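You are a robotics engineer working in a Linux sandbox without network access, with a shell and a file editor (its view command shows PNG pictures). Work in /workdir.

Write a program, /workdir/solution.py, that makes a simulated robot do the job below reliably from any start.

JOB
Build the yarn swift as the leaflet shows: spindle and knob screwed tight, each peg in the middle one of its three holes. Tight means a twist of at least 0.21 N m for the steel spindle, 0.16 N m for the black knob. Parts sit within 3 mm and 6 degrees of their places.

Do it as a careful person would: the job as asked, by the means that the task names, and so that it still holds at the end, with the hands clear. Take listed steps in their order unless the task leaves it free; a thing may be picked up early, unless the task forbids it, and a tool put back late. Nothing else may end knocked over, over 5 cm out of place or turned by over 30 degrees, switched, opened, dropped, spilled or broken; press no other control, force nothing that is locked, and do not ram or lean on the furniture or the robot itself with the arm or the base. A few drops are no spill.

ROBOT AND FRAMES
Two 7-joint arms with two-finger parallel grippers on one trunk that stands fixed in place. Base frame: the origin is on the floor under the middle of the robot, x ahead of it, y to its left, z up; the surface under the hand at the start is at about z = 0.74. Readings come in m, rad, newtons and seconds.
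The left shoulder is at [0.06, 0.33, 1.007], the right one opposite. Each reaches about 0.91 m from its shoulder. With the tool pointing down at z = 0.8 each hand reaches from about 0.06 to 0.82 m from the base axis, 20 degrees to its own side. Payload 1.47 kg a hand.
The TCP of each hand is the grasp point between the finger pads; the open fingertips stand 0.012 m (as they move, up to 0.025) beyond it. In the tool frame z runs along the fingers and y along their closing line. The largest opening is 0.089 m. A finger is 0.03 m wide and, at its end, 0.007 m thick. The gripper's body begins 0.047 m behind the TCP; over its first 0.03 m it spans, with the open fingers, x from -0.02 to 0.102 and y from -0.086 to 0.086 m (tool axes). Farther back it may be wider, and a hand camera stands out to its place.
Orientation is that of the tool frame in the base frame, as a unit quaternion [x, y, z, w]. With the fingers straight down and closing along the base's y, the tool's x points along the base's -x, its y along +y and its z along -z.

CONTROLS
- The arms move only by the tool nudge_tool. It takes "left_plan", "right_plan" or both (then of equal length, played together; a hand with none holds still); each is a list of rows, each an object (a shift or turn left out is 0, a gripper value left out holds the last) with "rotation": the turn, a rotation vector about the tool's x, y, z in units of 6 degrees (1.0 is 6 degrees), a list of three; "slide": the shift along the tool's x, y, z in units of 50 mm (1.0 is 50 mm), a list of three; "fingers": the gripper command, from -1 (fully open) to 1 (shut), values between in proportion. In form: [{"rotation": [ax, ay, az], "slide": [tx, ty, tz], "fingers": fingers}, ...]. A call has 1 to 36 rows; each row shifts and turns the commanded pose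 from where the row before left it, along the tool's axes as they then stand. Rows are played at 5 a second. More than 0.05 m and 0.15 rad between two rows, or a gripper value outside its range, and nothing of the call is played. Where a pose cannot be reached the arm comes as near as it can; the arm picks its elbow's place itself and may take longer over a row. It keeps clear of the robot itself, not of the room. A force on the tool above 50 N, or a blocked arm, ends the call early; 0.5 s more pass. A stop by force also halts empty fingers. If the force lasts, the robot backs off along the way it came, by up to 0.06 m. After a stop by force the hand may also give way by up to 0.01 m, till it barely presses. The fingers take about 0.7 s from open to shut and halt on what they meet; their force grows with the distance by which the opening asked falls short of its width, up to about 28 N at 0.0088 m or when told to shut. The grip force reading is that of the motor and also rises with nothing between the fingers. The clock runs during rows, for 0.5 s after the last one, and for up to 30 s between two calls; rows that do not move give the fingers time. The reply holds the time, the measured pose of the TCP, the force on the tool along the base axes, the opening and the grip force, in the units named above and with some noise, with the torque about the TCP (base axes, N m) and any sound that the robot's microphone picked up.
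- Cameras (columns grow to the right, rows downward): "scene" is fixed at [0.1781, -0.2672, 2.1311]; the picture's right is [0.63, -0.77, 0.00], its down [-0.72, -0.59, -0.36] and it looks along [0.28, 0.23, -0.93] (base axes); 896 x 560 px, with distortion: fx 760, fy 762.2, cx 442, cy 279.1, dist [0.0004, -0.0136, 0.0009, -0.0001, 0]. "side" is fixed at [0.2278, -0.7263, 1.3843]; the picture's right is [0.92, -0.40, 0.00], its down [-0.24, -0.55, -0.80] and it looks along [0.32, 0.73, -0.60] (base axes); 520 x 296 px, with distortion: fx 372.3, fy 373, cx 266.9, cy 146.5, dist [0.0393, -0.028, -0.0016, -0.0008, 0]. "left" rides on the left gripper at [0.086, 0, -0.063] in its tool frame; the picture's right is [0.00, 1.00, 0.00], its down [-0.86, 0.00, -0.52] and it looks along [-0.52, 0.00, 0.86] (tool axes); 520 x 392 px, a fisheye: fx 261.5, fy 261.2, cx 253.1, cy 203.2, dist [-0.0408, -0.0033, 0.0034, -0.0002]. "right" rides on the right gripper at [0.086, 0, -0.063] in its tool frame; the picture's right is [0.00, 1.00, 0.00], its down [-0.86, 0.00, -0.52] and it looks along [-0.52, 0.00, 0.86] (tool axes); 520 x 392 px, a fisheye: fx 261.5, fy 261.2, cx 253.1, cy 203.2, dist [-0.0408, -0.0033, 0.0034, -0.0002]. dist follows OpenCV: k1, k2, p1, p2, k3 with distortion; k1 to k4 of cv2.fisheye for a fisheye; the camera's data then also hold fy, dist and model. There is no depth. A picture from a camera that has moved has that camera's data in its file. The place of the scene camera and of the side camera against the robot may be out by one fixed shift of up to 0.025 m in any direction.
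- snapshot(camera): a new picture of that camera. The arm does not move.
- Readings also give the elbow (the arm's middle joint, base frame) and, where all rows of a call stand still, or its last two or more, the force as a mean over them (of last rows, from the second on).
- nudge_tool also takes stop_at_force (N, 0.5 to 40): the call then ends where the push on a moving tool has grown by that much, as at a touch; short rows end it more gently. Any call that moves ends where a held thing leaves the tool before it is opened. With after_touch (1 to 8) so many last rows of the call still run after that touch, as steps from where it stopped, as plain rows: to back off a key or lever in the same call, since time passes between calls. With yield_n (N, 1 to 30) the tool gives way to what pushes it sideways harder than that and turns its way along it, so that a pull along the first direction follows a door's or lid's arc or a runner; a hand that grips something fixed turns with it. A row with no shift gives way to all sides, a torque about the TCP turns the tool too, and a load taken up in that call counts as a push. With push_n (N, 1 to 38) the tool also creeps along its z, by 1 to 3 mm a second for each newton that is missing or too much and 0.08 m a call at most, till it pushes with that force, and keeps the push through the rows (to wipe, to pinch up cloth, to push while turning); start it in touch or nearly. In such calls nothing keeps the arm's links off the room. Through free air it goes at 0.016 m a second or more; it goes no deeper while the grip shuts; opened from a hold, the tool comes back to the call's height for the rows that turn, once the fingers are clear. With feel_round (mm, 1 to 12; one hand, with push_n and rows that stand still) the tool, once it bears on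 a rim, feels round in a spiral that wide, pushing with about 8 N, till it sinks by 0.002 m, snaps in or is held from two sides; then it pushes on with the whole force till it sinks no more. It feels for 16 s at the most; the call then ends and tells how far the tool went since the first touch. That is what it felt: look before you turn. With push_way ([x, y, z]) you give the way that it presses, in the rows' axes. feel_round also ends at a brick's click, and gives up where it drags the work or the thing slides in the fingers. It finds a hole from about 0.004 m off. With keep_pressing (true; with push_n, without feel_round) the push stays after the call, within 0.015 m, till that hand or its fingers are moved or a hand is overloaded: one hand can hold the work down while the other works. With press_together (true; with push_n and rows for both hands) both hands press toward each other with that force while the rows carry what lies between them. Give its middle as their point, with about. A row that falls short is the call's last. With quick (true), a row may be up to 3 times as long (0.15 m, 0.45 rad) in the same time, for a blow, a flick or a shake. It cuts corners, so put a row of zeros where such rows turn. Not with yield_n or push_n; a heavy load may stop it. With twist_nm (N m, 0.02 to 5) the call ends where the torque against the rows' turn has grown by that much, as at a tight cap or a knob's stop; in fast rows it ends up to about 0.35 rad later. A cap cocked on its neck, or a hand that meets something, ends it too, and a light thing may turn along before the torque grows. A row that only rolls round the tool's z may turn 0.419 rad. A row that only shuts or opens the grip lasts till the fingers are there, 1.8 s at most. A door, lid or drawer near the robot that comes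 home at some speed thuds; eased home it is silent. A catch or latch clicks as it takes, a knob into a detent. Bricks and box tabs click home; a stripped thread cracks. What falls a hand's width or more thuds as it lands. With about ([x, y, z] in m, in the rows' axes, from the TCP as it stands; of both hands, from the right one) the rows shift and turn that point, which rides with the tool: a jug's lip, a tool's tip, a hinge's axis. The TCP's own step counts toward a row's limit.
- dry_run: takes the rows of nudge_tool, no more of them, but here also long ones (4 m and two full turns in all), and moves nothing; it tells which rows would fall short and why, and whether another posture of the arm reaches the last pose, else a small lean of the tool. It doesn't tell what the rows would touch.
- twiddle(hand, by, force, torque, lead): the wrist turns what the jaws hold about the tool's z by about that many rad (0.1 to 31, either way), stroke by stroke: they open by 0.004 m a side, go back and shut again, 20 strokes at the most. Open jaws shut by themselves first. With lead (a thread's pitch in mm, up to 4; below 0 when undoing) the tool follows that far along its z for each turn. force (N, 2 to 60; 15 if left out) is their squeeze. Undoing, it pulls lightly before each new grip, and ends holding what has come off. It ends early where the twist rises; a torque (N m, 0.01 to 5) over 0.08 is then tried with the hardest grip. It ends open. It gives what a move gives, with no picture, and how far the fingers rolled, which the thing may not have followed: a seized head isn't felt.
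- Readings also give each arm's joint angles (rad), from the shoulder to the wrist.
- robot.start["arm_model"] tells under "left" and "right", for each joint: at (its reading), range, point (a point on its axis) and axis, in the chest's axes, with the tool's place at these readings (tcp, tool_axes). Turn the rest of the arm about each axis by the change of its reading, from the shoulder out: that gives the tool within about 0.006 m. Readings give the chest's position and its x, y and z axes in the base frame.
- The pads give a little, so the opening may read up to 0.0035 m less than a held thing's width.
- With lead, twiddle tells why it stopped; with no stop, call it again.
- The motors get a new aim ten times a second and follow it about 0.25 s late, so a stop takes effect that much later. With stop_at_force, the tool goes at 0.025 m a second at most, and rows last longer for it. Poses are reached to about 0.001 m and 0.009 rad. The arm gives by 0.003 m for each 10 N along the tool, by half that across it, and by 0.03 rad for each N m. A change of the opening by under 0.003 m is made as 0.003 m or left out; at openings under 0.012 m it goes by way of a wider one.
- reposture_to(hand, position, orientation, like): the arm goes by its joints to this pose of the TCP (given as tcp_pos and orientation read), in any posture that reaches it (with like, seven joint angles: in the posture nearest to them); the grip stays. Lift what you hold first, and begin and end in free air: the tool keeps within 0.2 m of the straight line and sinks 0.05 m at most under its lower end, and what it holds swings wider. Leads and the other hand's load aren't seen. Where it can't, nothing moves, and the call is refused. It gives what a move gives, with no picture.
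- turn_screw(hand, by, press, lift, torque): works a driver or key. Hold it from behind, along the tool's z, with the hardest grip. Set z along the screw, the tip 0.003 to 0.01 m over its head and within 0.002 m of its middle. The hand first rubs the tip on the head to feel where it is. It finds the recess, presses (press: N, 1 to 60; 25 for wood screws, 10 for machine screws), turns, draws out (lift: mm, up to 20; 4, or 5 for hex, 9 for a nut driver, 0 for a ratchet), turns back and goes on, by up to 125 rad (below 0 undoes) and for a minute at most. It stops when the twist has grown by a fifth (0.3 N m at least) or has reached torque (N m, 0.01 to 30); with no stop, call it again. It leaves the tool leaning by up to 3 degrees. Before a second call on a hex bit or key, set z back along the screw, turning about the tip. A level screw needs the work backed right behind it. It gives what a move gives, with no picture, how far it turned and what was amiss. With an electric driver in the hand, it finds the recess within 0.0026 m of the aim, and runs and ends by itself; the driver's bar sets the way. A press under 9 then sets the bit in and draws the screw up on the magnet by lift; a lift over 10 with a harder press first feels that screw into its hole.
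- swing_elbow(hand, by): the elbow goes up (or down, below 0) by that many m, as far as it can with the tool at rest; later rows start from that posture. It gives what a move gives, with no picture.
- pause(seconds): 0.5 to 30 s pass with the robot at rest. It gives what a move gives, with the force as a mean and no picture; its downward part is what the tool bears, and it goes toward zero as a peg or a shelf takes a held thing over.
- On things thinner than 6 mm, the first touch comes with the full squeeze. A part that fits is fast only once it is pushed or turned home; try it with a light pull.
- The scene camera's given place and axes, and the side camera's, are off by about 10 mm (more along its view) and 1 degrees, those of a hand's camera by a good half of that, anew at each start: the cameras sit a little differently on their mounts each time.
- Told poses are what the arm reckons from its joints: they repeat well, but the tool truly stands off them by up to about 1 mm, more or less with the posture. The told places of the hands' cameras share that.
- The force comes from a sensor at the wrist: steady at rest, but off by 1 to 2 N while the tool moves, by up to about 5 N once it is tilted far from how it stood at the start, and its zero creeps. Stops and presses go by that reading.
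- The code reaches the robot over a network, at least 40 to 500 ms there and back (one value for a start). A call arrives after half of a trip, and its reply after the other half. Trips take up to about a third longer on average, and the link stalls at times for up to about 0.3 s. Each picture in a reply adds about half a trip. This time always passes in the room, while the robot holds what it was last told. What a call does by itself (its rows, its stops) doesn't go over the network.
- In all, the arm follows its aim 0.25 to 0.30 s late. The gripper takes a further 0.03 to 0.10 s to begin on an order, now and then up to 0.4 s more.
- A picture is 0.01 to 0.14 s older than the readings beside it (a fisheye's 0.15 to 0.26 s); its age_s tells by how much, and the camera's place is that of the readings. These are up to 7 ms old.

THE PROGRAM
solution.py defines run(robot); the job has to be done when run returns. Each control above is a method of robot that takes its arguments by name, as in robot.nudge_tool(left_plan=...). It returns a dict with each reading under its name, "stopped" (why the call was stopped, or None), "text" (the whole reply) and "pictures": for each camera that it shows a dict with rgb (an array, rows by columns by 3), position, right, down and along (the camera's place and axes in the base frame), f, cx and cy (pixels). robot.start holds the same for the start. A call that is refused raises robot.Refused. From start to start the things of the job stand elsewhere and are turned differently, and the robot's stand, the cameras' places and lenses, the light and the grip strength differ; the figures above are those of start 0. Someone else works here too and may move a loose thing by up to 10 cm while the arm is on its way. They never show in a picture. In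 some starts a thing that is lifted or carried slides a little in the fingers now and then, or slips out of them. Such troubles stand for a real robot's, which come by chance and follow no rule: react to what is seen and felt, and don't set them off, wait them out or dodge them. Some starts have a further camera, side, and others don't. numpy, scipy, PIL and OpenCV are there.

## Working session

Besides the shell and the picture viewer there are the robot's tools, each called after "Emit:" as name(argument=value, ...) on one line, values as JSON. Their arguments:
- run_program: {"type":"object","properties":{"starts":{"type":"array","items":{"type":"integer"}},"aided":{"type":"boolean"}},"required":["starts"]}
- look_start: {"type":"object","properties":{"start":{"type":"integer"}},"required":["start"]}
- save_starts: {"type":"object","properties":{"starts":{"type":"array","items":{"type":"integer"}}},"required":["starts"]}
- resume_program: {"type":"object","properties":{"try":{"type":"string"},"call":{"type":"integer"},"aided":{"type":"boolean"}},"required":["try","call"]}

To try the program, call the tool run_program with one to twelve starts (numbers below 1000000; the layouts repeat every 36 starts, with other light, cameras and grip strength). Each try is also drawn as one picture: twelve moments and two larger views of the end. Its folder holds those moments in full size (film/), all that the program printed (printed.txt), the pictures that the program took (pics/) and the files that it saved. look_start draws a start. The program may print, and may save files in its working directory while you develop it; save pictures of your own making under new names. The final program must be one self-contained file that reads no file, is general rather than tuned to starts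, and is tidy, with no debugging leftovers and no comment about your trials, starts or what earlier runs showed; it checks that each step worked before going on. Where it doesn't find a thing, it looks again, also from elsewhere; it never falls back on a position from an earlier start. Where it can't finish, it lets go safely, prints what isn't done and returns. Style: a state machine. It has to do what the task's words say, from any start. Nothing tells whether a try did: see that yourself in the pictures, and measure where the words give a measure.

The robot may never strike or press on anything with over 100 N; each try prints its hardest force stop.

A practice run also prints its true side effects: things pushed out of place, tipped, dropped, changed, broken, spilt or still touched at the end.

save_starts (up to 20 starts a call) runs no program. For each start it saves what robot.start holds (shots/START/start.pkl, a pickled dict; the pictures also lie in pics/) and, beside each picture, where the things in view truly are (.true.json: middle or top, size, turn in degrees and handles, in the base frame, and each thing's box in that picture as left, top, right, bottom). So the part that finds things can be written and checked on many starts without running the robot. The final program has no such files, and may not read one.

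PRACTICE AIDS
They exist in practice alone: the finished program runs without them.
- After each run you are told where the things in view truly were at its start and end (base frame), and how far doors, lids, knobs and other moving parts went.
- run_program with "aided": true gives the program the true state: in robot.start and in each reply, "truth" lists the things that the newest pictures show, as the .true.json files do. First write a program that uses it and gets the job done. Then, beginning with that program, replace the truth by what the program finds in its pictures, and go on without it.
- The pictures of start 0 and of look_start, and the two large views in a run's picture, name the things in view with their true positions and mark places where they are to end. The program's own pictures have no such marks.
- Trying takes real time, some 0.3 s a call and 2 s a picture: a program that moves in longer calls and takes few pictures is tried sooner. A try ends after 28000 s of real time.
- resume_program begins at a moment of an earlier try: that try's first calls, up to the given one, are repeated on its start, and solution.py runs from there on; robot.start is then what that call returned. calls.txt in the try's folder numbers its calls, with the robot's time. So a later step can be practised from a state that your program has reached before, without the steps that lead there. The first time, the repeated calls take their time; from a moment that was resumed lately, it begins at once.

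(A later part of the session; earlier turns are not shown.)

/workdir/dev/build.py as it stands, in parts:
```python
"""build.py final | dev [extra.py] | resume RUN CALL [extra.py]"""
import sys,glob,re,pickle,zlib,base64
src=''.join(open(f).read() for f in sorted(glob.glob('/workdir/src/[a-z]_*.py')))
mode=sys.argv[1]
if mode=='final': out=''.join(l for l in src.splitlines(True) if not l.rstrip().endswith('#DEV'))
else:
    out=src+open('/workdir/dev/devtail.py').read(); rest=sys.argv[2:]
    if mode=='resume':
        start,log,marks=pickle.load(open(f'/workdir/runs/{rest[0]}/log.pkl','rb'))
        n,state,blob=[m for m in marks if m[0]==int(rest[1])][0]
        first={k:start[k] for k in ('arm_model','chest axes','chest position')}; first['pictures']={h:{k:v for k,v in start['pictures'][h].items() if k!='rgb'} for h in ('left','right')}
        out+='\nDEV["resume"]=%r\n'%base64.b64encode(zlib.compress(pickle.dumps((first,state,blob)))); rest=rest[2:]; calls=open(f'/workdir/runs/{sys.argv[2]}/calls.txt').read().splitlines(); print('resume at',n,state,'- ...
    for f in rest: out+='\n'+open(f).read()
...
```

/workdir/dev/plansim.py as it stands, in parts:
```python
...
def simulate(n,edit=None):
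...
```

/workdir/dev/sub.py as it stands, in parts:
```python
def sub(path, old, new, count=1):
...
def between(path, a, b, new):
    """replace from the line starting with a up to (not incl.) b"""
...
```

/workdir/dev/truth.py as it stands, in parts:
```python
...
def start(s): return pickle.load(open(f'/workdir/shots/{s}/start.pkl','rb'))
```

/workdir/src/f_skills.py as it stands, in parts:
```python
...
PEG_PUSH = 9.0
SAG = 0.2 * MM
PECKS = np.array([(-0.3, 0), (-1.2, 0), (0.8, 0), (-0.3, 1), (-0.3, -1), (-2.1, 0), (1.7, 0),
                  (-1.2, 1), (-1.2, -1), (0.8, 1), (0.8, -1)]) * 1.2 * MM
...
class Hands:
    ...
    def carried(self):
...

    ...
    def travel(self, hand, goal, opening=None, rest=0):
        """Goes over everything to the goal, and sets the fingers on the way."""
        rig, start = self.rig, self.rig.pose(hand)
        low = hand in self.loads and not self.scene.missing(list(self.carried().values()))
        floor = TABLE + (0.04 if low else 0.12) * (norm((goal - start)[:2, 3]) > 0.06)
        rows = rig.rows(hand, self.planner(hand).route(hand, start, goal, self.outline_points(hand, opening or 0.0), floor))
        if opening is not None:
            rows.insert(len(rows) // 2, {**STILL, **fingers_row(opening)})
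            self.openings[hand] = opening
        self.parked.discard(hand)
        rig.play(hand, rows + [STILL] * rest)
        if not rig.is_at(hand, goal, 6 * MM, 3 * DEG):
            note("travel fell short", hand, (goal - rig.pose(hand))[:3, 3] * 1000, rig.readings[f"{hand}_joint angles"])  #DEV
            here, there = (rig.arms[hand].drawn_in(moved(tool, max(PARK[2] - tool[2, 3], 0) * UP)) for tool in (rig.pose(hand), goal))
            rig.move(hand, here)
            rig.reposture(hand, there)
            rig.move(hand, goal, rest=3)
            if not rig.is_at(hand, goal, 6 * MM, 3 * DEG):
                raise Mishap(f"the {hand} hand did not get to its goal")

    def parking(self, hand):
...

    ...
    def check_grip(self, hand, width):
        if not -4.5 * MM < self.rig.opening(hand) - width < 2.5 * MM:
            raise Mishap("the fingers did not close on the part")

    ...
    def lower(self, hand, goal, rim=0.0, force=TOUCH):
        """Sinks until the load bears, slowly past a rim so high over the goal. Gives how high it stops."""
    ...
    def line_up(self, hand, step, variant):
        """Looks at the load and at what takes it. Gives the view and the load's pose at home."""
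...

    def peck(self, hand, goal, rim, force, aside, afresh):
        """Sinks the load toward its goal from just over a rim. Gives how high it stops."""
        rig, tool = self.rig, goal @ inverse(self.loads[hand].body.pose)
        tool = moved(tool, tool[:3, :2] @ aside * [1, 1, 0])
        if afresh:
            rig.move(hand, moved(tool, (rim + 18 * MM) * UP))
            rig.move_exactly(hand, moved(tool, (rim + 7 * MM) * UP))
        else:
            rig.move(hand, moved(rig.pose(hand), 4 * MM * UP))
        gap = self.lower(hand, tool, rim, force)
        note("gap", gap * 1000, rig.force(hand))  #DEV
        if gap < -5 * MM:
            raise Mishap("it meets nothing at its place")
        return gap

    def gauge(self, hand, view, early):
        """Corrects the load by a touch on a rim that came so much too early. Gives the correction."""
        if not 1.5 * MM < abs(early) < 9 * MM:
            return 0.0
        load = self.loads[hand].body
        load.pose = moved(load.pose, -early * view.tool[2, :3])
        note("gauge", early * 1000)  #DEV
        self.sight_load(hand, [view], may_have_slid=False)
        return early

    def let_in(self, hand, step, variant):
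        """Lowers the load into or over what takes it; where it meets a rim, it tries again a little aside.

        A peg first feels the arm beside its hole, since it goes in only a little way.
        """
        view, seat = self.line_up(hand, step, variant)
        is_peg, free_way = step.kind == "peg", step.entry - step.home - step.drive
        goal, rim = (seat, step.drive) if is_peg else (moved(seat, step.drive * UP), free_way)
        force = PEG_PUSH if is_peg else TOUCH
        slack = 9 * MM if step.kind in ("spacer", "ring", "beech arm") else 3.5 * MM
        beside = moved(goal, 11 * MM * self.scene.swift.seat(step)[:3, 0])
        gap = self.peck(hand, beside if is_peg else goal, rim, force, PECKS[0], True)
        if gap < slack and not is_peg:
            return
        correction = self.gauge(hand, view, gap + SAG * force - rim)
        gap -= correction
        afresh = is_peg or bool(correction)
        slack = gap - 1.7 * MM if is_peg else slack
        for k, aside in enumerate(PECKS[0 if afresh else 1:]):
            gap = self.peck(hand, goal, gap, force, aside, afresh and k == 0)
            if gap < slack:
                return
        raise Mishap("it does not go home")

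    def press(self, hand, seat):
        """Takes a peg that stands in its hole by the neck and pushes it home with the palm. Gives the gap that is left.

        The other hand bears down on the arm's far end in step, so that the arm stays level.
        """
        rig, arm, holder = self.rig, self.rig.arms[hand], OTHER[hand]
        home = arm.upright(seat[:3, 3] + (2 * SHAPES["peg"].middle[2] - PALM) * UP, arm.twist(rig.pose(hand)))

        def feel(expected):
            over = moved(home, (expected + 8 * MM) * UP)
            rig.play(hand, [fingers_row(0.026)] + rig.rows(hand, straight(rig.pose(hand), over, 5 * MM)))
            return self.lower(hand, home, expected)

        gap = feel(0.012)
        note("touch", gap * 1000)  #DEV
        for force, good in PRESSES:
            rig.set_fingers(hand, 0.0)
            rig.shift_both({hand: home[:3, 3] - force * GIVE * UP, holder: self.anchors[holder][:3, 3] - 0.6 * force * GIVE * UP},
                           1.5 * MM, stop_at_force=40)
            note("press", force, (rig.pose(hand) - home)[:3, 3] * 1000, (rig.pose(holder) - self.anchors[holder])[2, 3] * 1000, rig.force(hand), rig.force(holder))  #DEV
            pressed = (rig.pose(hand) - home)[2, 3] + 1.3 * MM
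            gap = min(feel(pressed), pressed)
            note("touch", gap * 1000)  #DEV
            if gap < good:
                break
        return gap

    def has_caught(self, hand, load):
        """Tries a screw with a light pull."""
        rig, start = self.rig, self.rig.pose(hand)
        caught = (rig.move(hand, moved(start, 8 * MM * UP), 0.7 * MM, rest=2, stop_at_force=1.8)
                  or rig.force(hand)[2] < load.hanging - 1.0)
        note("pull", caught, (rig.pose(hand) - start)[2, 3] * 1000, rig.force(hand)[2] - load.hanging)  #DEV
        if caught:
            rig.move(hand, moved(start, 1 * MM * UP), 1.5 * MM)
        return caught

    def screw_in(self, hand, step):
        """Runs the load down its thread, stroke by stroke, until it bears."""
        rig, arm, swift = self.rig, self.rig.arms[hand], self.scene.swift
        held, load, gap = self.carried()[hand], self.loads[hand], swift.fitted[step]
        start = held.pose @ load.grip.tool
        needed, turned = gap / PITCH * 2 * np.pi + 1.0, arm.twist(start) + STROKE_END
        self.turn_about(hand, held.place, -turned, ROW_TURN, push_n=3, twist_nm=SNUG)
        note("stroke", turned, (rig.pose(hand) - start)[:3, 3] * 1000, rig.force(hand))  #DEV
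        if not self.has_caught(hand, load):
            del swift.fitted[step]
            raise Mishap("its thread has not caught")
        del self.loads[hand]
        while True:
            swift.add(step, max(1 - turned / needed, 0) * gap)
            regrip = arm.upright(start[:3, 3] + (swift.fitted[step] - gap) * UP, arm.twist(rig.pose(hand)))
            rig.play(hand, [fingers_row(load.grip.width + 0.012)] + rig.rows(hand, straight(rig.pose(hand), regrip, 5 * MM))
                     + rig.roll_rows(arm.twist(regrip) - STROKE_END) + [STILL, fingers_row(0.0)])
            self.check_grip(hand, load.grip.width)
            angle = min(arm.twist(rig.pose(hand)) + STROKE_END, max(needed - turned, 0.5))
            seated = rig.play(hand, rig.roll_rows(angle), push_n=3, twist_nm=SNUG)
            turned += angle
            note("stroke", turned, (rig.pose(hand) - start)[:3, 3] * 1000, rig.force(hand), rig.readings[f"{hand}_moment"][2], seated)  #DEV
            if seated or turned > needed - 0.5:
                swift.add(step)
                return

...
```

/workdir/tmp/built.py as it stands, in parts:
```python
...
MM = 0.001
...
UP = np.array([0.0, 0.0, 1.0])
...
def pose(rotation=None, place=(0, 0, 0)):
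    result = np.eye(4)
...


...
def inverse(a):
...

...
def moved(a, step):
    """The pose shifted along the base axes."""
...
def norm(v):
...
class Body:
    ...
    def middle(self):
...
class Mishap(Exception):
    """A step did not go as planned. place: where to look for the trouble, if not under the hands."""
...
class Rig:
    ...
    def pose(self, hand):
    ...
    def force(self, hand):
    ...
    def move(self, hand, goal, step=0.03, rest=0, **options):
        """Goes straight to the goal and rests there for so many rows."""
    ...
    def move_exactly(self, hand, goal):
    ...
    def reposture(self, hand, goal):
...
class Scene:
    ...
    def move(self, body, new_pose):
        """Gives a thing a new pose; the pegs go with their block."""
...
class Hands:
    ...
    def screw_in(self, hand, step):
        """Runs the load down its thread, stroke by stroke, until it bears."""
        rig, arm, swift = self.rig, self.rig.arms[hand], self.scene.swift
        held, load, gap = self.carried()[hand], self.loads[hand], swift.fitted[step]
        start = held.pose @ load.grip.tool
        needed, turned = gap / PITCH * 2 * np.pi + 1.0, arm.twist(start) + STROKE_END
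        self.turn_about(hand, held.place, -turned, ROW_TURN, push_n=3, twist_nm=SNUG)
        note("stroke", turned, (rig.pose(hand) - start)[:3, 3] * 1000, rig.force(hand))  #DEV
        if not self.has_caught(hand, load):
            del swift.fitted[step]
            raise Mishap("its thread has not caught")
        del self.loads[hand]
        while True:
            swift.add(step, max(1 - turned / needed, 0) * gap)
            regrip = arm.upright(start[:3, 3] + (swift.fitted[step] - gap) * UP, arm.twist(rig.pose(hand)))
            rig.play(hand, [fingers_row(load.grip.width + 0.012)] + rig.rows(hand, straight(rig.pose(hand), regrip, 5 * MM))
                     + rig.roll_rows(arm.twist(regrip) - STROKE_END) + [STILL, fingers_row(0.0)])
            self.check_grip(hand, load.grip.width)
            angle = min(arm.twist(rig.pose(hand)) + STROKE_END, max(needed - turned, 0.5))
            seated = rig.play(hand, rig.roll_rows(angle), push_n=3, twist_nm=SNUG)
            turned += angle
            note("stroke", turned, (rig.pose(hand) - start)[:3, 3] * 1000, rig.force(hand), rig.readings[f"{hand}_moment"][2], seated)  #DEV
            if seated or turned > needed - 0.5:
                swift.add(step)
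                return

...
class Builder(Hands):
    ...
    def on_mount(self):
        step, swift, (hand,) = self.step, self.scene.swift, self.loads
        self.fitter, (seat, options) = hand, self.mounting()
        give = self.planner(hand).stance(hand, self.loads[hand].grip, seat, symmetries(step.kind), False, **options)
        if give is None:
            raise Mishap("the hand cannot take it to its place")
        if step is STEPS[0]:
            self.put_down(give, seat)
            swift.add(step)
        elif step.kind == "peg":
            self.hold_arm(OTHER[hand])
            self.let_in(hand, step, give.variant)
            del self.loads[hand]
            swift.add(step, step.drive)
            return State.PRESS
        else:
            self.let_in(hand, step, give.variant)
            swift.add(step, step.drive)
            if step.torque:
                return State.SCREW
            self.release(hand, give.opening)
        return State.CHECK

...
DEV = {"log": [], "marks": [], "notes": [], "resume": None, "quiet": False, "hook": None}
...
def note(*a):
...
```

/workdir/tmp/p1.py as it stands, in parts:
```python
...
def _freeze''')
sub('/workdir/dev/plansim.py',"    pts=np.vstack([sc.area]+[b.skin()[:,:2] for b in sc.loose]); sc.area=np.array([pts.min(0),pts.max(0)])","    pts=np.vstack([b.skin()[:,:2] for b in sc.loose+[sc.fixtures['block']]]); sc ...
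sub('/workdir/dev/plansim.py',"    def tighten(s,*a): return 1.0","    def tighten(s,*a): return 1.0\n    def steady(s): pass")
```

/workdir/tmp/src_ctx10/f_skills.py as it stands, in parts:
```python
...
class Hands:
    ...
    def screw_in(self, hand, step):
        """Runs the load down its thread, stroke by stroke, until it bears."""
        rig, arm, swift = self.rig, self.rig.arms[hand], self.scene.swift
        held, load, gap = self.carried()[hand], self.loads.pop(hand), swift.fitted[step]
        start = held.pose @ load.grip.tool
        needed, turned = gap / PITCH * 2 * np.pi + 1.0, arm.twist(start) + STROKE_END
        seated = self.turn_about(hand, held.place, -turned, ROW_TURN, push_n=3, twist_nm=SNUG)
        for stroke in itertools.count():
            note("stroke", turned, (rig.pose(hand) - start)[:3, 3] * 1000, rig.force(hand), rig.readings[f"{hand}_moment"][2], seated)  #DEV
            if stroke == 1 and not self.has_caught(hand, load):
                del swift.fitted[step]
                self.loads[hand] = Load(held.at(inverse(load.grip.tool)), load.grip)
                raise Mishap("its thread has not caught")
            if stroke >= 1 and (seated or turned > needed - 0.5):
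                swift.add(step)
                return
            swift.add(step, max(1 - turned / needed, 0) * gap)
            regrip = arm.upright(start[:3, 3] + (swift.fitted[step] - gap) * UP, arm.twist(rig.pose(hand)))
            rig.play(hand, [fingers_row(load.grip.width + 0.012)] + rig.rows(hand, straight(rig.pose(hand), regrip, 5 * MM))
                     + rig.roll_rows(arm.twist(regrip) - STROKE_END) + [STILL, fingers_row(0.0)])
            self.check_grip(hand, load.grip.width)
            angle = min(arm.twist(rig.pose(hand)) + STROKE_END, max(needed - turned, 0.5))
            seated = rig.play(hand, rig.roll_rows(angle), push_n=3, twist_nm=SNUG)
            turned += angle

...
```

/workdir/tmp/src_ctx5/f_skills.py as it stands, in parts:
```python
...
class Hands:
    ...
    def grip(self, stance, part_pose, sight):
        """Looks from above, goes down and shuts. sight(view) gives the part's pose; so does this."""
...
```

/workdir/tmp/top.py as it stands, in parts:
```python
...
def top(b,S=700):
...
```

View /workdir/tmp/a.png

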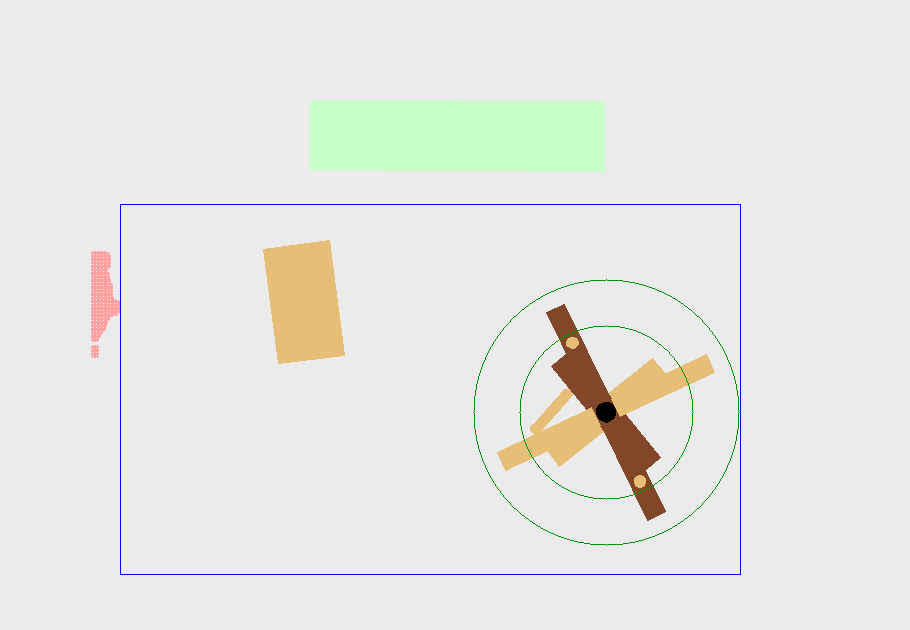

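```bash
cd /workdir; cat dev/sub.py; cp -r src tmp/src_ctx11; cat > tmp/p10.py <<'E'
import sys; sys.path.insert(0,'/workdir/dev')
from sub import *
between(K,'    def peck(self','    def gauge(','''    def peck(self, hand, goal, rim, aside, afresh):
        """Sinks the load toward its goal from just over a rim. Gives how high it stops."""
        rig, tool = self.rig, goal @ inverse(self.loads[hand].body.pose)
        tool = moved(tool, tool[:3, :2] @ aside * [1, 1, 0])
        if afresh:
            rig.move(hand, moved(tool, (rim + 18 * MM) * UP))
            rig.move_exactly(hand, moved(tool, (rim + 7 * MM) * UP))
        else:
            rig.move(hand, moved(rig.pose(hand), ((tool - rig.pose(hand))[2, 3] + rim + 4 * MM) * UP))
        gap = self.lower(hand, tool, rim)
        note("gap", gap * 1000, rig.force(hand))  #DEV
        if gap < -5 * MM:
            raise Mishap("it meets nothing at its place")
        return gap

''')
between(K,'    def let_in(self','    def press(','''    def let_in(self, hand, step, variant):
        """Lowers the load into or over what takes it; where it meets a rim, it tries again a little aside."""
        view, seat = self.line_up(hand, step, variant)
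        goal, rim = moved(seat, step.drive * UP), step.entry - step.home - step.drive
        slack = 9 * MM if step.kind in ("spacer", "ring", "beech arm") else 3.5 * MM
        gap = self.peck(hand, goal, rim, PECKS[0], True)
        if gap < slack:
            return
        correction = self.gauge(hand, view, gap + SAG - rim)
        gap -= correction
        for k, aside in enumerate(PECKS[0 if correction else 1:]):
            gap = self.peck(hand, goal, gap, aside, correction and k == 0)
            if gap < slack:
                return
        raise Mishap("it does not go home")

    def stand_peg(self, hand, step, variant):
        """Feels the arm beside the hole, finds the hole by light touches and pushes the peg in so far that it stands."""
        view, seat = self.line_up(hand, step, variant)
        face = self.peck(hand, moved(seat, 11 * MM * self.scene.swift.seat(step)[:3, 0]), step.drive, PECKS[0], True)
        face -= self.gauge(hand, view, face + SAG - step.drive)
        for k, aside in enumerate(PECKS):
            gap = self.peck(hand, seat, face, aside, k == 0)
            if gap < face - 1.4 * MM:
                gap = self.lower(hand, moved(self.rig.pose(hand), -gap * UP), gap, PEG_PUSH)
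                note("push", gap * 1000, self.rig.force(hand))  #DEV
                if gap < face - 3.5 * MM:
                    return
        raise Mishap("it does not find its hole")

''')
sub(K,'SAG = 0.2 * MM','SAG = 0.5 * MM')
sub(M,'''            self.let_in(hand, step, give.variant)
            del self.loads[hand]''','''            self.stand_peg(hand, step, give.variant)
            del self.loads[hand]''')
between(K,'    def has_caught(self','    def screw_in(','''    def has_caught(self, hand, load, start):
        """Whether the knob has sunk onto its thread since the hand was at start, or else holds against a light pull."""
        rig, now = self.rig, self.rig.pose(hand)
        if (now - start)[2, 3] < -1.5 * MM:
            return True
        caught = (rig.move(hand, moved(now, 8 * MM * UP), 0.7 * MM, rest=2, stop_at_force=1.8)
                  or rig.force(hand)[2] < load.hanging - 1.0)
        note("pull", caught, (rig.pose(hand) - now)[2, 3] * 1000, rig.force(hand)[2] - load.hanging)  #DEV
        if caught:
            rig.move(hand, moved(now, 1 * MM * UP), 1.5 * MM)
        return caught

''')
sub(K,'self.carried()[hand], self.loads[hand], swift.fitted[step]','self.carried()[hand], self.loads.pop(hand), swift.fitted[step]')
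sub(K,'''        if not self.has_caught(hand, load):
            del swift.fitted[step]
            raise Mishap("its thread has not caught")
        del self.loads[hand]
''','''        if step.kind == "knob" and not self.has_caught(hand, load, start):
            self.loads[hand] = load
            del swift.fitted[step]
            raise Mishap("its thread has not caught")
''')
sub(K,'''            rig.move(hand, here)
''','''            rig.move(hand, here)
            rig.reposture(hand, self.parking(hand))
''')
sub(K,'- width < 2.5 * MM','- width < 3.2 * MM')
E
python3 tmp/p10.py; grep -n "take_up" -A3 src/f_skills.py | head; grep -n "TR.start" dev/plansim.py; python3 dev/build.py resume 033_start43 429
```

```text
def sub(path, old, new, count=1):
    s=open(path).read(); assert s.count(old)>=1, (path, old[:60]); open(path,'w').write(s.replace(old,new,count))
def between(path, a, b, new):
    """replace from the line starting with a up to (not incl.) b"""
    s=open(path).read(); i=s.index(a); j=s.index(b,i+1) if b else len(s); open(path,'w').write(s[:i]+new+s[j:])
G,V,A,P,S,K,M=['/workdir/src/'+n for n in ('a_geometry.py','b_vision.py','c_arms.py','d_plan.py','e_scene.py','f_skills.py','g_machine.py')]
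207:    def take_up(self, stance, body, part_pose):
208-        """Notes a part as held; the fingers have centred it."""
209-        x, _, z = (inverse(self.rig.pose(stance.hand)) @ stance.tool(part_pose))[:3, 3]
210-        self.loads[stance.hand] = Load(body.at(shift(x, 0, z) @ inverse(stance.grip.tool)), stance.grip)
--
218:        self.take_up(stance, body, part_pose)
219-        self.rig.move(hand, moved(self.rig.pose(hand), 0.03 * UP), 0.008)
220-
221-    def hand_over(self, transfer):
--
22:    def __init__(s,n): s.start=TR.start(n)
resume at 429 MOUNT -> call 429
2697 lines
```

```bash
cd /workdir; cat > tmp/p11.py <<'E'
import sys; sys.path.insert(0,'/workdir/dev')
from sub import *
sub(K,'''        start = held.pose @ load.grip.tool
''','''        start, height = held.pose @ load.grip.tool, rig.pose(hand)[2, 3]
''')
sub(K,'self.has_caught(hand, load, start)','self.has_caught(hand, load, height)')
sub(K,'''    def has_caught(self, hand, load, start):
        """Whether the knob has sunk onto its thread since the hand was at start, or else holds against a light pull."""''','''    def has_caught(self, hand, load, height):
        """Whether the knob has sunk onto its thread since the hand was at that height, or else holds against a light pull."""''')
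sub(K,'if (now - start)[2, 3] < -1.5 * MM:','if now[2, 3] < height - 1.5 * MM:')
sub('/workdir/dev/plansim.py','TR.start(n)','TR.start(n%36)')
E
python3 tmp/p11.py; python3 dev/build.py resume 033_start43 429; cat dev/plansim.py; (cd dev; QUIET=1 nohup python3 plansim.py $(seq 100 199) > ../tmp/stress1.txt 2>&1 &) 
```

```text
resume at 429 MOUNT -> call 429
2697 lines
"""Kinematic dry run of the planner on the 36 true layouts (no vision, no physics)."""
from lib import *
import built, truth as TR
SCENES=pickle.load(open('/workdir/tmp/scenes.pkl','rb'))
def scene_of(n):
    """n < 36: the surveyed layout; else that layout shaken by seed n"""
    sc=built._thaw(SCENES[n%36],{}); sc.swift=None; sc.socketed={b:s for b,s in sc.socketed.items()}
    if n>=36:
        rng=np.random.default_rng(n); things=[b for b in sc.loose if b not in sc.socketed]+[sc.fixtures['block']]
        for rep in range(3):
            for b in things:
                sp=[x for x in things if x.kind=='spindle'][0]
                if lean(sp.pose)<0.5 and b.kind in('spindle','block'): continue
                for _ in range(20):
                    new=moved(turned_about(b.pose,b.middle,rng.normal()*(0.25 if b.kind in BARS else 0.08 if b.kind=='block' else 2)),np.r_[rng.normal(size=2)*(0.008 if b.kind in('block','spindle') else 0.025),0]); c=b.at(new); sk=c.skin()
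                    if sk[:,0].min()<sc.area[0,0]-0.02 or sk[:,1].min()<sc.area[0,1]-0.02 or c.middle[0]<0.32 or min(norm(c.middle[:2]-[0.06,y]) for y in(.33,-.33))>(0.79 if b.kind=='spindle' else 0.8): continue
                    if all(overlap(c,o)<-0.012 for o in sc.around_swift() if o is not b and o not in sc.socketed): sc.move(b,new); break
    return sc
Swift.locate=lambda *a: True
class Fake:
    Refused=KeyError
    def __init__(s,n): s.start=TR.start(n%36)
class Sim(Builder):
    def say(s,x): s.out.append(x)
    def lay_aside(s,body,t):
        s.scene.remove(body); s.scene.loose.append(body.at(t.give.variant)); s.say('ASIDE(%s %.1f g%.1f)'%(body.kind,t.cost,t.take.grip.cost))
    def pick(s,body,st):
        s.scene.remove(body)
        if body.kind=="spindle": s.say("g%d o%d c%.1f"%(GRIPS["spindle"].index(st.grip),st.opening*1000,st.cost))
    def hand_over(s,t): s.say('H%.2f'%t.meeting[2,3])
    def on_mount(s):
        t=s.transfer; s.say('%s:%s%.1f'%(''.join(w[:2] for w in s.step.name.split()),t.give.hand[0],t.cost))
        if s.step.kind=='peg':
            s.parked=set(HANDS); s.hold_arm(OTHER[t.give.hand])
        s.scene.swift.add(s.step); s.failures.clear(); return State.DONE if s.step.name==STOP else State.NEXT_STEP
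    def hold_swift(s,*a): pass
    def park(s,h): pass
    def tighten(s,*a): return 1.0
    def steady(s): pass
    def on_recover(s): s.say('FAILED'); return State.DONE
    def turn_about(s,*a,**k): return True
    def release(s,*a): pass
    def sight_swift(s,v): pass
    def on_inspect(s): return State.DONE
def simulate(n,edit=None):
    b=Sim(Fake(n)); b.out=[]; b.parked=set(HANDS); b.rig.look=lambda h:None; b.rig.readings=dict(b.rig.readings,stopped=None)
    b.scene=scene_of(n); kinds=[x.kind for x in b.scene.loose]
    if len(kinds)<13: return print(n,'incomplete truth')
    b.scene.swift=b.scene.choose_site(); t0=time.time(); DEV['notes'].clear()
    if edit: edit(b)
    b.run(State.NEXT_STEP)
    extra=[' '.join(l.split()[1:]) .replace('tighten plan','T').replace('turn ','').replace(' arm','') for l in DEV['notes'] if 'tighten plan' in l or ' turn ' in l]
    if QUIET and 'FAILED' not in b.out: return print(n,'ok',sum('ASIDE' in o for o in b.out),end='; ',flush=True)
    print(n,b.scene.swift.centre[:2].round(2),' '.join(b.out),'|' ,'; '.join(extra) if VERB else '','%.0fs'%(time.time()-t0),flush=True)
VERB=False; import os; STOP=os.environ.get('STOP'); QUIET=os.environ.get('QUIET')
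if __name__=='__main__':
    VERB=len(sys.argv)<6
    for n in map(int,sys.argv[1:]): simulate(n)
```

Emit:
resume_program(try="033_start43", call=429, aided=true)

```text
start 43: the program ran to its end; ended at 1133 s after 53 calls; force stops 0; side effects: none; picture: runs/035_start43/film.png
truly, at the start (base frame, m): beech foot middle [0.693, 0.115, 0.753], turned -124.0 degrees; walnut foot middle [0.653, -0.032, 0.753], turned 179.0 degrees; beech arm middle [0.434, 0.173, 0.749], turned 121.0 degrees; walnut arm middle [0.439, -0.164, 0.749], turned -113.0 degrees; wooden spacer middle [0.691, -0.215, 0.753], turned -32.0 degrees; brass bearing ring middle [0.699, -0.27, 0.744], turned 111.0 degrees; brass bearing ring middle [0.74, -0.161, 0.744], turned -74.0 degrees; wooden peg middle [0.617, 0.334, 0.798], turned 97.0 degrees; wooden peg middle [0.623, 0.285, 0.798], turned 97.0 degrees; wooden peg middle [0.666, 0.34, 0.798], turned 97.0 degrees; wooden peg middle [0.672, 0.291, 0.798], turned 97.0 degrees; steel spindle middle [0.753, 0.354, 0.799], turned 54.0 degrees; black knob middle [0.795, -0.06, 0.75], turned -139.0 degrees; starched round mat middle [0.675, 0.67, 0.788], turned -79.0 degrees; drying stand middle [0.675, 0.67, 0.763], turned 90.0 degrees
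truly, at the end (base frame, m): beech foot middle [0.512, -0.116, 0.753], turned 128.0 degrees; walnut foot middle [0.512, -0.116, 0.753], turned -141.0 degrees; beech arm middle [0.513, -0.116, 0.825], turned 176.0 degrees; walnut arm middle [0.513, -0.116, 0.825], turned -96.0 degrees; wooden spacer middle [0.513, -0.116, 0.795], turned -13.0 degrees; brass bearing ring middle [0.513, -0.116, 0.838], turned 74.0 degrees; brass bearing ring middle [0.513, -0.116, 0.812], turned -107.0 degrees; wooden peg middle [0.502, -0.225, 0.866], turned -156.0 degrees; wooden peg middle [0.524, -0.007, 0.866], turned 70.0 degrees; wooden peg middle [0.622, -0.124, 0.866], turned -65.0 degrees; wooden peg middle [0.403, -0.108, 0.866], turned 176.0 degrees; steel spindle middle [0.512, -0.116, 0.799], turned -109.0 degrees; black knob middle [0.512, -0.116, 0.853], turned -55.0 degrees; peg block middle [0.669, 0.315, 0.753], turned -83.0 degrees; starched round mat middle [0.675, 0.67, 0.788], turned -79.0 degrees
The swift is built.
calls 53 real 262
```

```bash
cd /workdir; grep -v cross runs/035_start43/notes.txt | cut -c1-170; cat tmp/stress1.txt
```

```text
1 t=1024 MOUNT peg 3
   3 swift [-0.91 -0.53 0.0] [128.2 -140.0 -64.8 26.4]
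   5 grip 28.10 23.10 [0.40 -0.50 0.30]
   7 slid? 0.86 8 10 0.93 7 8
   7 load 1 [-1.0 -0.05 -0.01] [0.03 -0.13 0.00] 0.86 8
   7 swift [-0.27 -0.22 0.0] [127.8 -140.5 -64.7 26.2]
   7 aim beech arm [0.20 0.08 0.00] 0.95 86
   12 gap 14.80 [0.10 0.60 0.70]
   17 gap 11.60 [0.70 0.40 0.40]
   18 push 6.10 [0.60 0.40 -0.80]
18 t=1055 PRESS peg 3
   21 touch 8.80
   23 press 12 [0.39 -0.52 3.2] 2.50 [-2.9 4.8 11.9] [-0.70 -2.2 6.4]
   26 touch 4.50
   28 press 22 [0.49 -0.82 1.1] 0.20 [-1.9 3.4 13.0] [-1.0 -0.50 7.7]
   31 touch 2.40
   33 press 32 [0.79 -0.62 0.50] 0.20 [-4.6 5.7 17.6] [-1.8 -0.90 10.5]
   36 touch 1.80
38 t=1091 CHECK peg 3
   39 swift [0.27 -0.20 0.0] [128.3 -140.5 -64.8 25.9]
   39 check peg 3 [0.47 0.06 -1.3] 0.99 30 31
39 t=1091 TURN_ARMS peg 3
   39 turn walnut arm left 2.19 -121.94
   42 swift [0.60 -0.47 0.0] [128.5 -140.4 -64.8 25.9]
   44 grip 28.10 22.90 [0.30 1.1 -0.10]
   45 turned [-0.30 1.9 -0.20]
   47 swift [-0.50 0.01 0.0] [128.4 -140.4 175.6 -96.0]
47 t=1114 INSPECT peg 3
   52 swift [0.25 -0.05 0.0] [128.5 -140.5 175.7 -95.9]
   52 check knob [0.10 0.16 -1.2] 0.95 81 85
   52 check peg 1 [1.0 0.78 -0.21] 0.81 76 87
   52   ERR peg [-1.3 -0.44 1.6] tilt 1 0.00
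   52 check peg 2 [1.4 1.4 -1.9] 0.96 89 92
   52   ERR peg [-0.29 -0.29 1.5] tilt 0 0.00
   52 check peg 3 [0.86 0.21 -1.6] 0.98 38 39
   52 check peg 4 [0.47 -0.55 -1.5] 0.99 67 68
spindle: tightened with 1.00 N m
knob: tightened with 1.00 N m
100 ok 1; spindle: tightened with 1.00 N m
upper ring: there is no way to grip the ring
101 [0.48 0.03] ASIDE(walnut arm 2.2 g0.0) befo:l2.5 wafo:l3.8 g7 o59 c1.9 H0.81 sp:r5.1 sp:r3.6 lori:r3.6 bear:l2.5 waar:r2.4 FAILED |  16s
spindle: tightened with 1.00 N m
knob: tightened with 1.00 N m
102 ok 1; spindle: tightened with 1.00 N m
knob: tightened with 1.00 N m
103 ok 1; spindle: tightened with 1.00 N m
knob: tightened with 1.00 N m
104 ok 1; spindle: tightened with 1.00 N m
knob: tightened with 1.00 N m
105 ok 1; spindle: tightened with 1.00 N m
knob: tightened with 1.00 N m
106 ok 2; spindle: tightened with 1.00 N m
knob: tightened with 1.00 N m
107 ok 1; spindle: tightened with 1.00 N m
knob: tightened with 1.00 N m
108 ok 1; spindle: tightened with 1.00 N m
knob: tightened with 1.00 N m
109 ok 2; spindle: tightened with 1.00 N m
knob: tightened with 1.00 N m
110 ok 2; spindle: tightened with 1.00 N m
knob: tightened with 1.00 N m
111 ok 2; spindle: tightened with 1.00 N m
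knob: tightened with 1.00 N m
112 ok 1; spindle: tightened with 1.00 N m
knob: tightened with 1.00 N m
113 ok 1; spindle: tightened with 1.00 N m
knob: tightened with 1.00 N m
114 ok 1; spindle: tightened with 1.00 N m
knob: tightened with 1.00 N m
115 ok 2; spindle: tightened with 1.00 N m
knob: tightened with 1.00 N m
116 ok 2; spindle: tightened with 1.00 N m
knob: tightened with 1.00 N m
117 ok 2; spindle: tightened with 1.00 N m
knob: tightened with 1.00 N m
118 ok 1; spindle: tightened with 1.00 N m
knob: tightened with 1.00 N m
119 ok 1; spindle: tightened with 1.00 N m
knob: tightened with 1.00 N m
120 ok 1; spindle: tightened with 1.00 N m
knob: tightened with 1.00 N m
121 ok 0; spindle: tightened with 1.00 N m
knob: tightened with 1.00 N m
122 ok 0; spindle: tightened with 1.00 N m
knob: tightened with 1.00 N m
123 ok 2; spindle: tightened with 1.00 N m
knob: tightened with 1.00 N m
124 ok 1; spindle: tightened with 1.00 N m
knob: tightened with 1.00 N m
125 ok 1; spindle: tightened with 1.00 N m
knob: tightened with 1.00 N m
126 ok 0; spindle: tightened with 1.00 N m
knob: tightened with 1.00 N m
127 ok 1; spindle: tightened with 1.00 N m
knob: tightened with 1.00 N m
128 ok 2; spindle: tightened with 1.00 N m
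knob: tightened with 1.00 N m
129 ok 1; spindle: tightened with 1.00 N m
knob: tightened with 1.00 N m
130 ok 1; spindle: tightened with 1.00 N m
knob: tightened with 1.00 N m
131 ok 1; spindle: tightened with 1.00 N m
knob: tightened with 1.00 N m
132 ok 0; spindle: tightened with 1.00 N m
knob: tightened with 1.00 N m
133 ok 1; spindle: tightened with 1.00 N m
knob: tightened with 1.00 N m
134 ok 1; spindle: tightened with 1.00 N m
knob: tightened with 1.00 N m
135 ok 1; spindle: tightened with 1.00 N m
knob: tightened with 1.00 N m
136 ok 1; spindle: tightened with 1.00 N m
upper ring: there is no way to grip the ring
137 [0.44 0.04] ASIDE(walnut arm 2.5 g0.0) befo:l2.5 wafo:r3.8 g4 o59 c1.8 H0.81 sp:r5.1 sp:r3.3 lori:r3.6 bear:l3.3 waar:r2.3 FAILED |  17s
spindle: tightened with 1.00 N m
knob: tightened with 1.00 N m
138 ok 2; spindle: tightened with 1.00 N m
knob: tightened with 1.00 N m
139 ok 1; spindle: tightened with 1.00 N m
knob: tightened with 1.00 N m
140 ok 1; spindle: tightened with 1.00 N m
knob: tightened with 1.00 N m
141 ok 3; spindle: tightened with 1.00 N m
knob: tightened with 1.00 N m
142 ok 3; spindle: tightened with 1.00 N m
knob: tightened with 1.00 N m
143 ok 1; spindle: tightened with 1.00 N m
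knob: tightened with 1.00 N m
144 ok 2; spindle: tightened with 1.00 N m
knob: tightened with 1.00 N m
145 ok 2; spindle: tightened with 1.00 N m
knob: tightened with 1.00 N m
146 ok 2; spindle: tightened with 1.00 N m
knob: tightened with 1.00 N m
147 ok 1; spindle: tightened with 1.00 N m
knob: tightened with 1.00 N m
148 ok 1; spindle: tightened with 1.00 N m
knob: tightened with 1.00 N m
149 ok 2; spindle: tightened with 1.00 N m
knob: tightened with 1.00 N m
150 ok 1; spindle: tightened with 1.00 N m
knob: tightened with 1.00 N m
151 ok 2; spindle: tightened with 1.00 N m
knob: tightened with 1.00 N m
152 ok 1; spindle: tightened with 1.00 N m
knob: tightened with 1.00 N m
153 ok 2; spindle: tightened with 1.00 N m
knob: tightened with 1.00 N m
154 ok 2; spindle: tightened with 1.00 N m
knob: tightened with 1.00 N m
155 ok 2; spindle: tightened with 1.00 N m
knob: tightened with 1.00 N m
156 ok 2; spindle: tightened with 1.00 N m
knob: tightened with 1.00 N m
157 ok 1; spindle: tightened with 1.00 N m
knob: tightened with 1.00 N m
158 ok 1; spindle: tightened with 1.00 N m
knob: tightened with 1.00 N m
159 ok 2; spindle: tightened with 1.00 N m
knob: tightened with 1.00 N m
160 ok 1; spindle: tightened with 1.00 N m
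knob: tightened with 1.00 N m
161 ok 2; spindle: tightened with 1.00 N m
knob: tightened with 1.00 N m
162 ok 1; spindle: tightened with 1.00 N m
knob: tightened with 1.00 N m
163 ok 2; spindle: tightened with 1.00 N m
knob: tightened with 1.00 N m
164 ok 2; spindle: tightened with 1.00 N m
knob: tightened with 1.00 N m
165 ok 1; spindle: tightened with 1.00 N m
knob: tightened with 1.00 N m
166 ok 1; spindle: tightened with 1.00 N m
knob: tightened with 1.00 N m
167 ok 1; spindle: tightened with 1.00 N m
knob: tightened with 1.00 N m
168 ok 1; spindle: tightened with 1.00 N m
knob: tightened with 1.00 N m
169 ok 0; spindle: tightened with 1.00 N m
knob: tightened with 1.00 N m
170 ok 1; spindle: tightened with 1.00 N m
knob: tightened with 1.00 N m
171 ok 1; spindle: tightened with 1.00 N m
knob: tightened with 1.00 N m
172 ok 2; spindle: tightened with 1.00 N m
knob: tightened with 1.00 N m
173 ok 1; spindle: tightened with 1.00 N m
knob: tightened with 1.00 N m
174 ok 1; spindle: tightened with 1.00 N m
knob: tightened with 1.00 N m
175 ok 1; spindle: tightened with 1.00 N m
knob: tightened with 1.00 N m
176 ok 1; spindle: tightened with 1.00 N m
knob: tightened with 1.00 N m
177 ok 1; spindle: tightened with 1.00 N m
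knob: tightened with 1.00 N m
178 ok 1; spindle: tightened with 1.00 N m
knob: tightened with 1.00 N m
179 ok 0; spindle: tightened with 1.00 N m
knob: tightened with 1.00 N m
180 ok 1; spindle: tightened with 1.00 N m
knob: tightened with 1.00 N m
181 ok 1; spindle: tightened with 1.00 N m
knob: tightened with 1.00 N m
182 ok 2; spindle: tightened with 1.00 N m
knob: tightened with 1.00 N m
183 ok 1; spindle: tightened with 1.00 N m
knob: tightened with 1.00 N m
184 ok 1; spindle: tightened with 1.00 N m
knob: tightened with 1.00 N m
185 ok 2; spindle: tightened with 1.00 N m
knob: tightened with 1.00 N m
186 ok 1; spindle: tightened with 1.00 N m
knob: tightened with 1.00 N m
187 ok 2; spindle: tightened with 1.00 N m
knob: tightened with 1.00 N m
188 ok 2; spindle: tightened with 1.00 N m
knob: tightened with 1.00 N m
189 ok 2; spindle: tightened with 1.00 N m
knob: tightened with 1.00 N m
190 ok 2; spindle: tightened with 1.00 N m
knob: tightened with 1.00 N m
191 ok 2; spindle: tightened with 1.00 N m
knob: tightened with 1.00 N m
192 ok 1; spindle: tightened with 1.00 N m
knob: tightened with 1.00 N m
193 ok 1; spindle: tightened with 1.00 N m
knob: tightened with 1.00 N m
194 ok 1; spindle: tightened with 1.00 N m
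knob: tightened with 1.00 N m
195 ok 1; spindle: tightened with 1.00 N m
knob: tightened with 1.00 N m
196 ok 1; spindle: tightened with 1.00 N m
knob: tightened with 1.00 N m
197 ok 1; spindle: tightened with 1.00 N m
knob: tightened with 1.00 N m
198 ok 1; spindle: tightened with 1.00 N m
knob: tightened with 1.00 N m
199 ok 2; 
```

```bash
cd /workdir/dev; cat > ../tmp/q1.py <<'E'
import sys; sys.path.insert(0,'/workdir/dev'); sys.path.insert(0,'/workdir/tmp')
from plansim import *
from top import top
ims=[]
for n in (101,137):
    keep=[]
    simulate(n,keep.append); b=keep[0]; ims.append(top(b,550))
    for body in b.scene.loose:
        if body.kind in('ring','knob'): print(body.kind,body.middle, [norm(body.middle[:2]-a.pivots[0][:2]) for a in b.rig.arms.values()])
cv2.imwrite('/workdir/tmp/a.png',np.hstack(ims))
E
python3 ../tmp/q1.py | cut -c1-200
```

```text
spindle: tightened with 1.00 N m
upper ring: there is no way to grip the ring
101 [0.48 0.03] ASIDE(walnut arm 2.2 g0.0) befo:l2.5 wafo:l3.8 g7 o59 c1.9 H0.81 sp:r5.1 sp:r3.6 lori:r3.6 bear:l2.5 waar:r2.4 FAILED |  14s
ring [ 0.812 -0.141  0.744] [np.float64(0.8871909973190006), np.float64(0.7748650159173274)]
knob [ 0.43  -0.173  0.75 ] [np.float64(0.6245877643379468), np.float64(0.401308335553218)]
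spindle: tightened with 1.00 N m
upper ring: there is no way to grip the ring
137 [0.44 0.04] ASIDE(walnut arm 2.5 g0.0) befo:l2.5 wafo:r3.8 g4 o59 c1.8 H0.81 sp:r5.1 sp:r3.3 lori:r3.6 bear:l3.3 waar:r2.3 FAILED |  12s
ring [ 0.81  -0.15   0.744] [np.float64(0.890531956126449), np.float64(0.7708378113390001)]
knob [ 0.492 -0.163  0.75 ] [np.float64(0.6553010880206699), np.float64(0.46323093277322985)]
```

View /workdir/tmp/a.png

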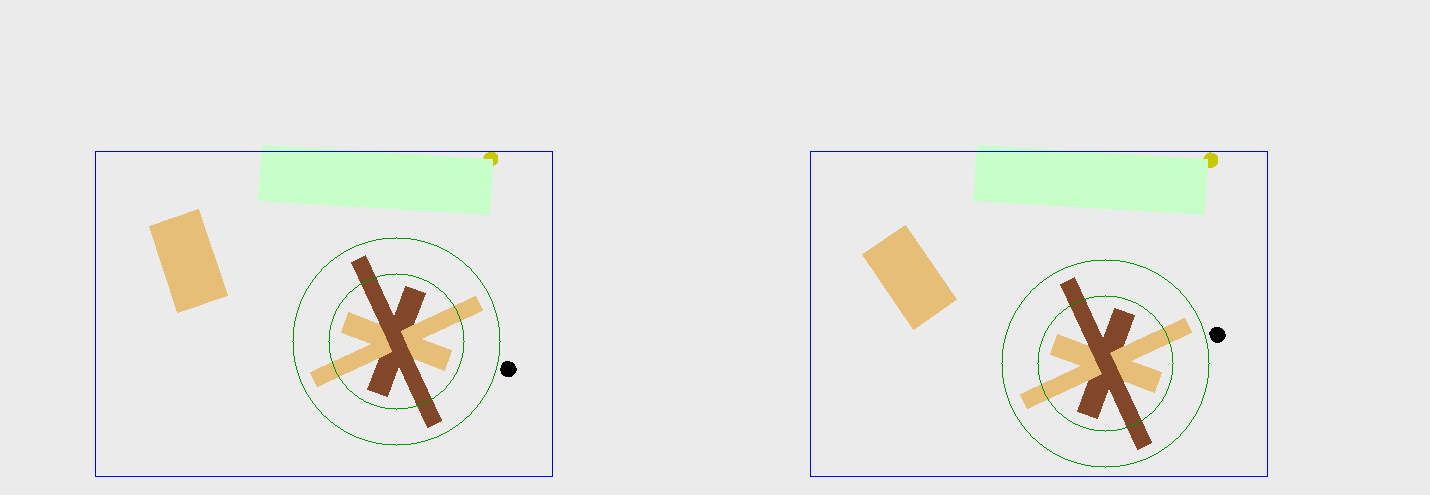

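```bash
cd /workdir; python3 dev/build.py dev
```

```text
2695 lines
```

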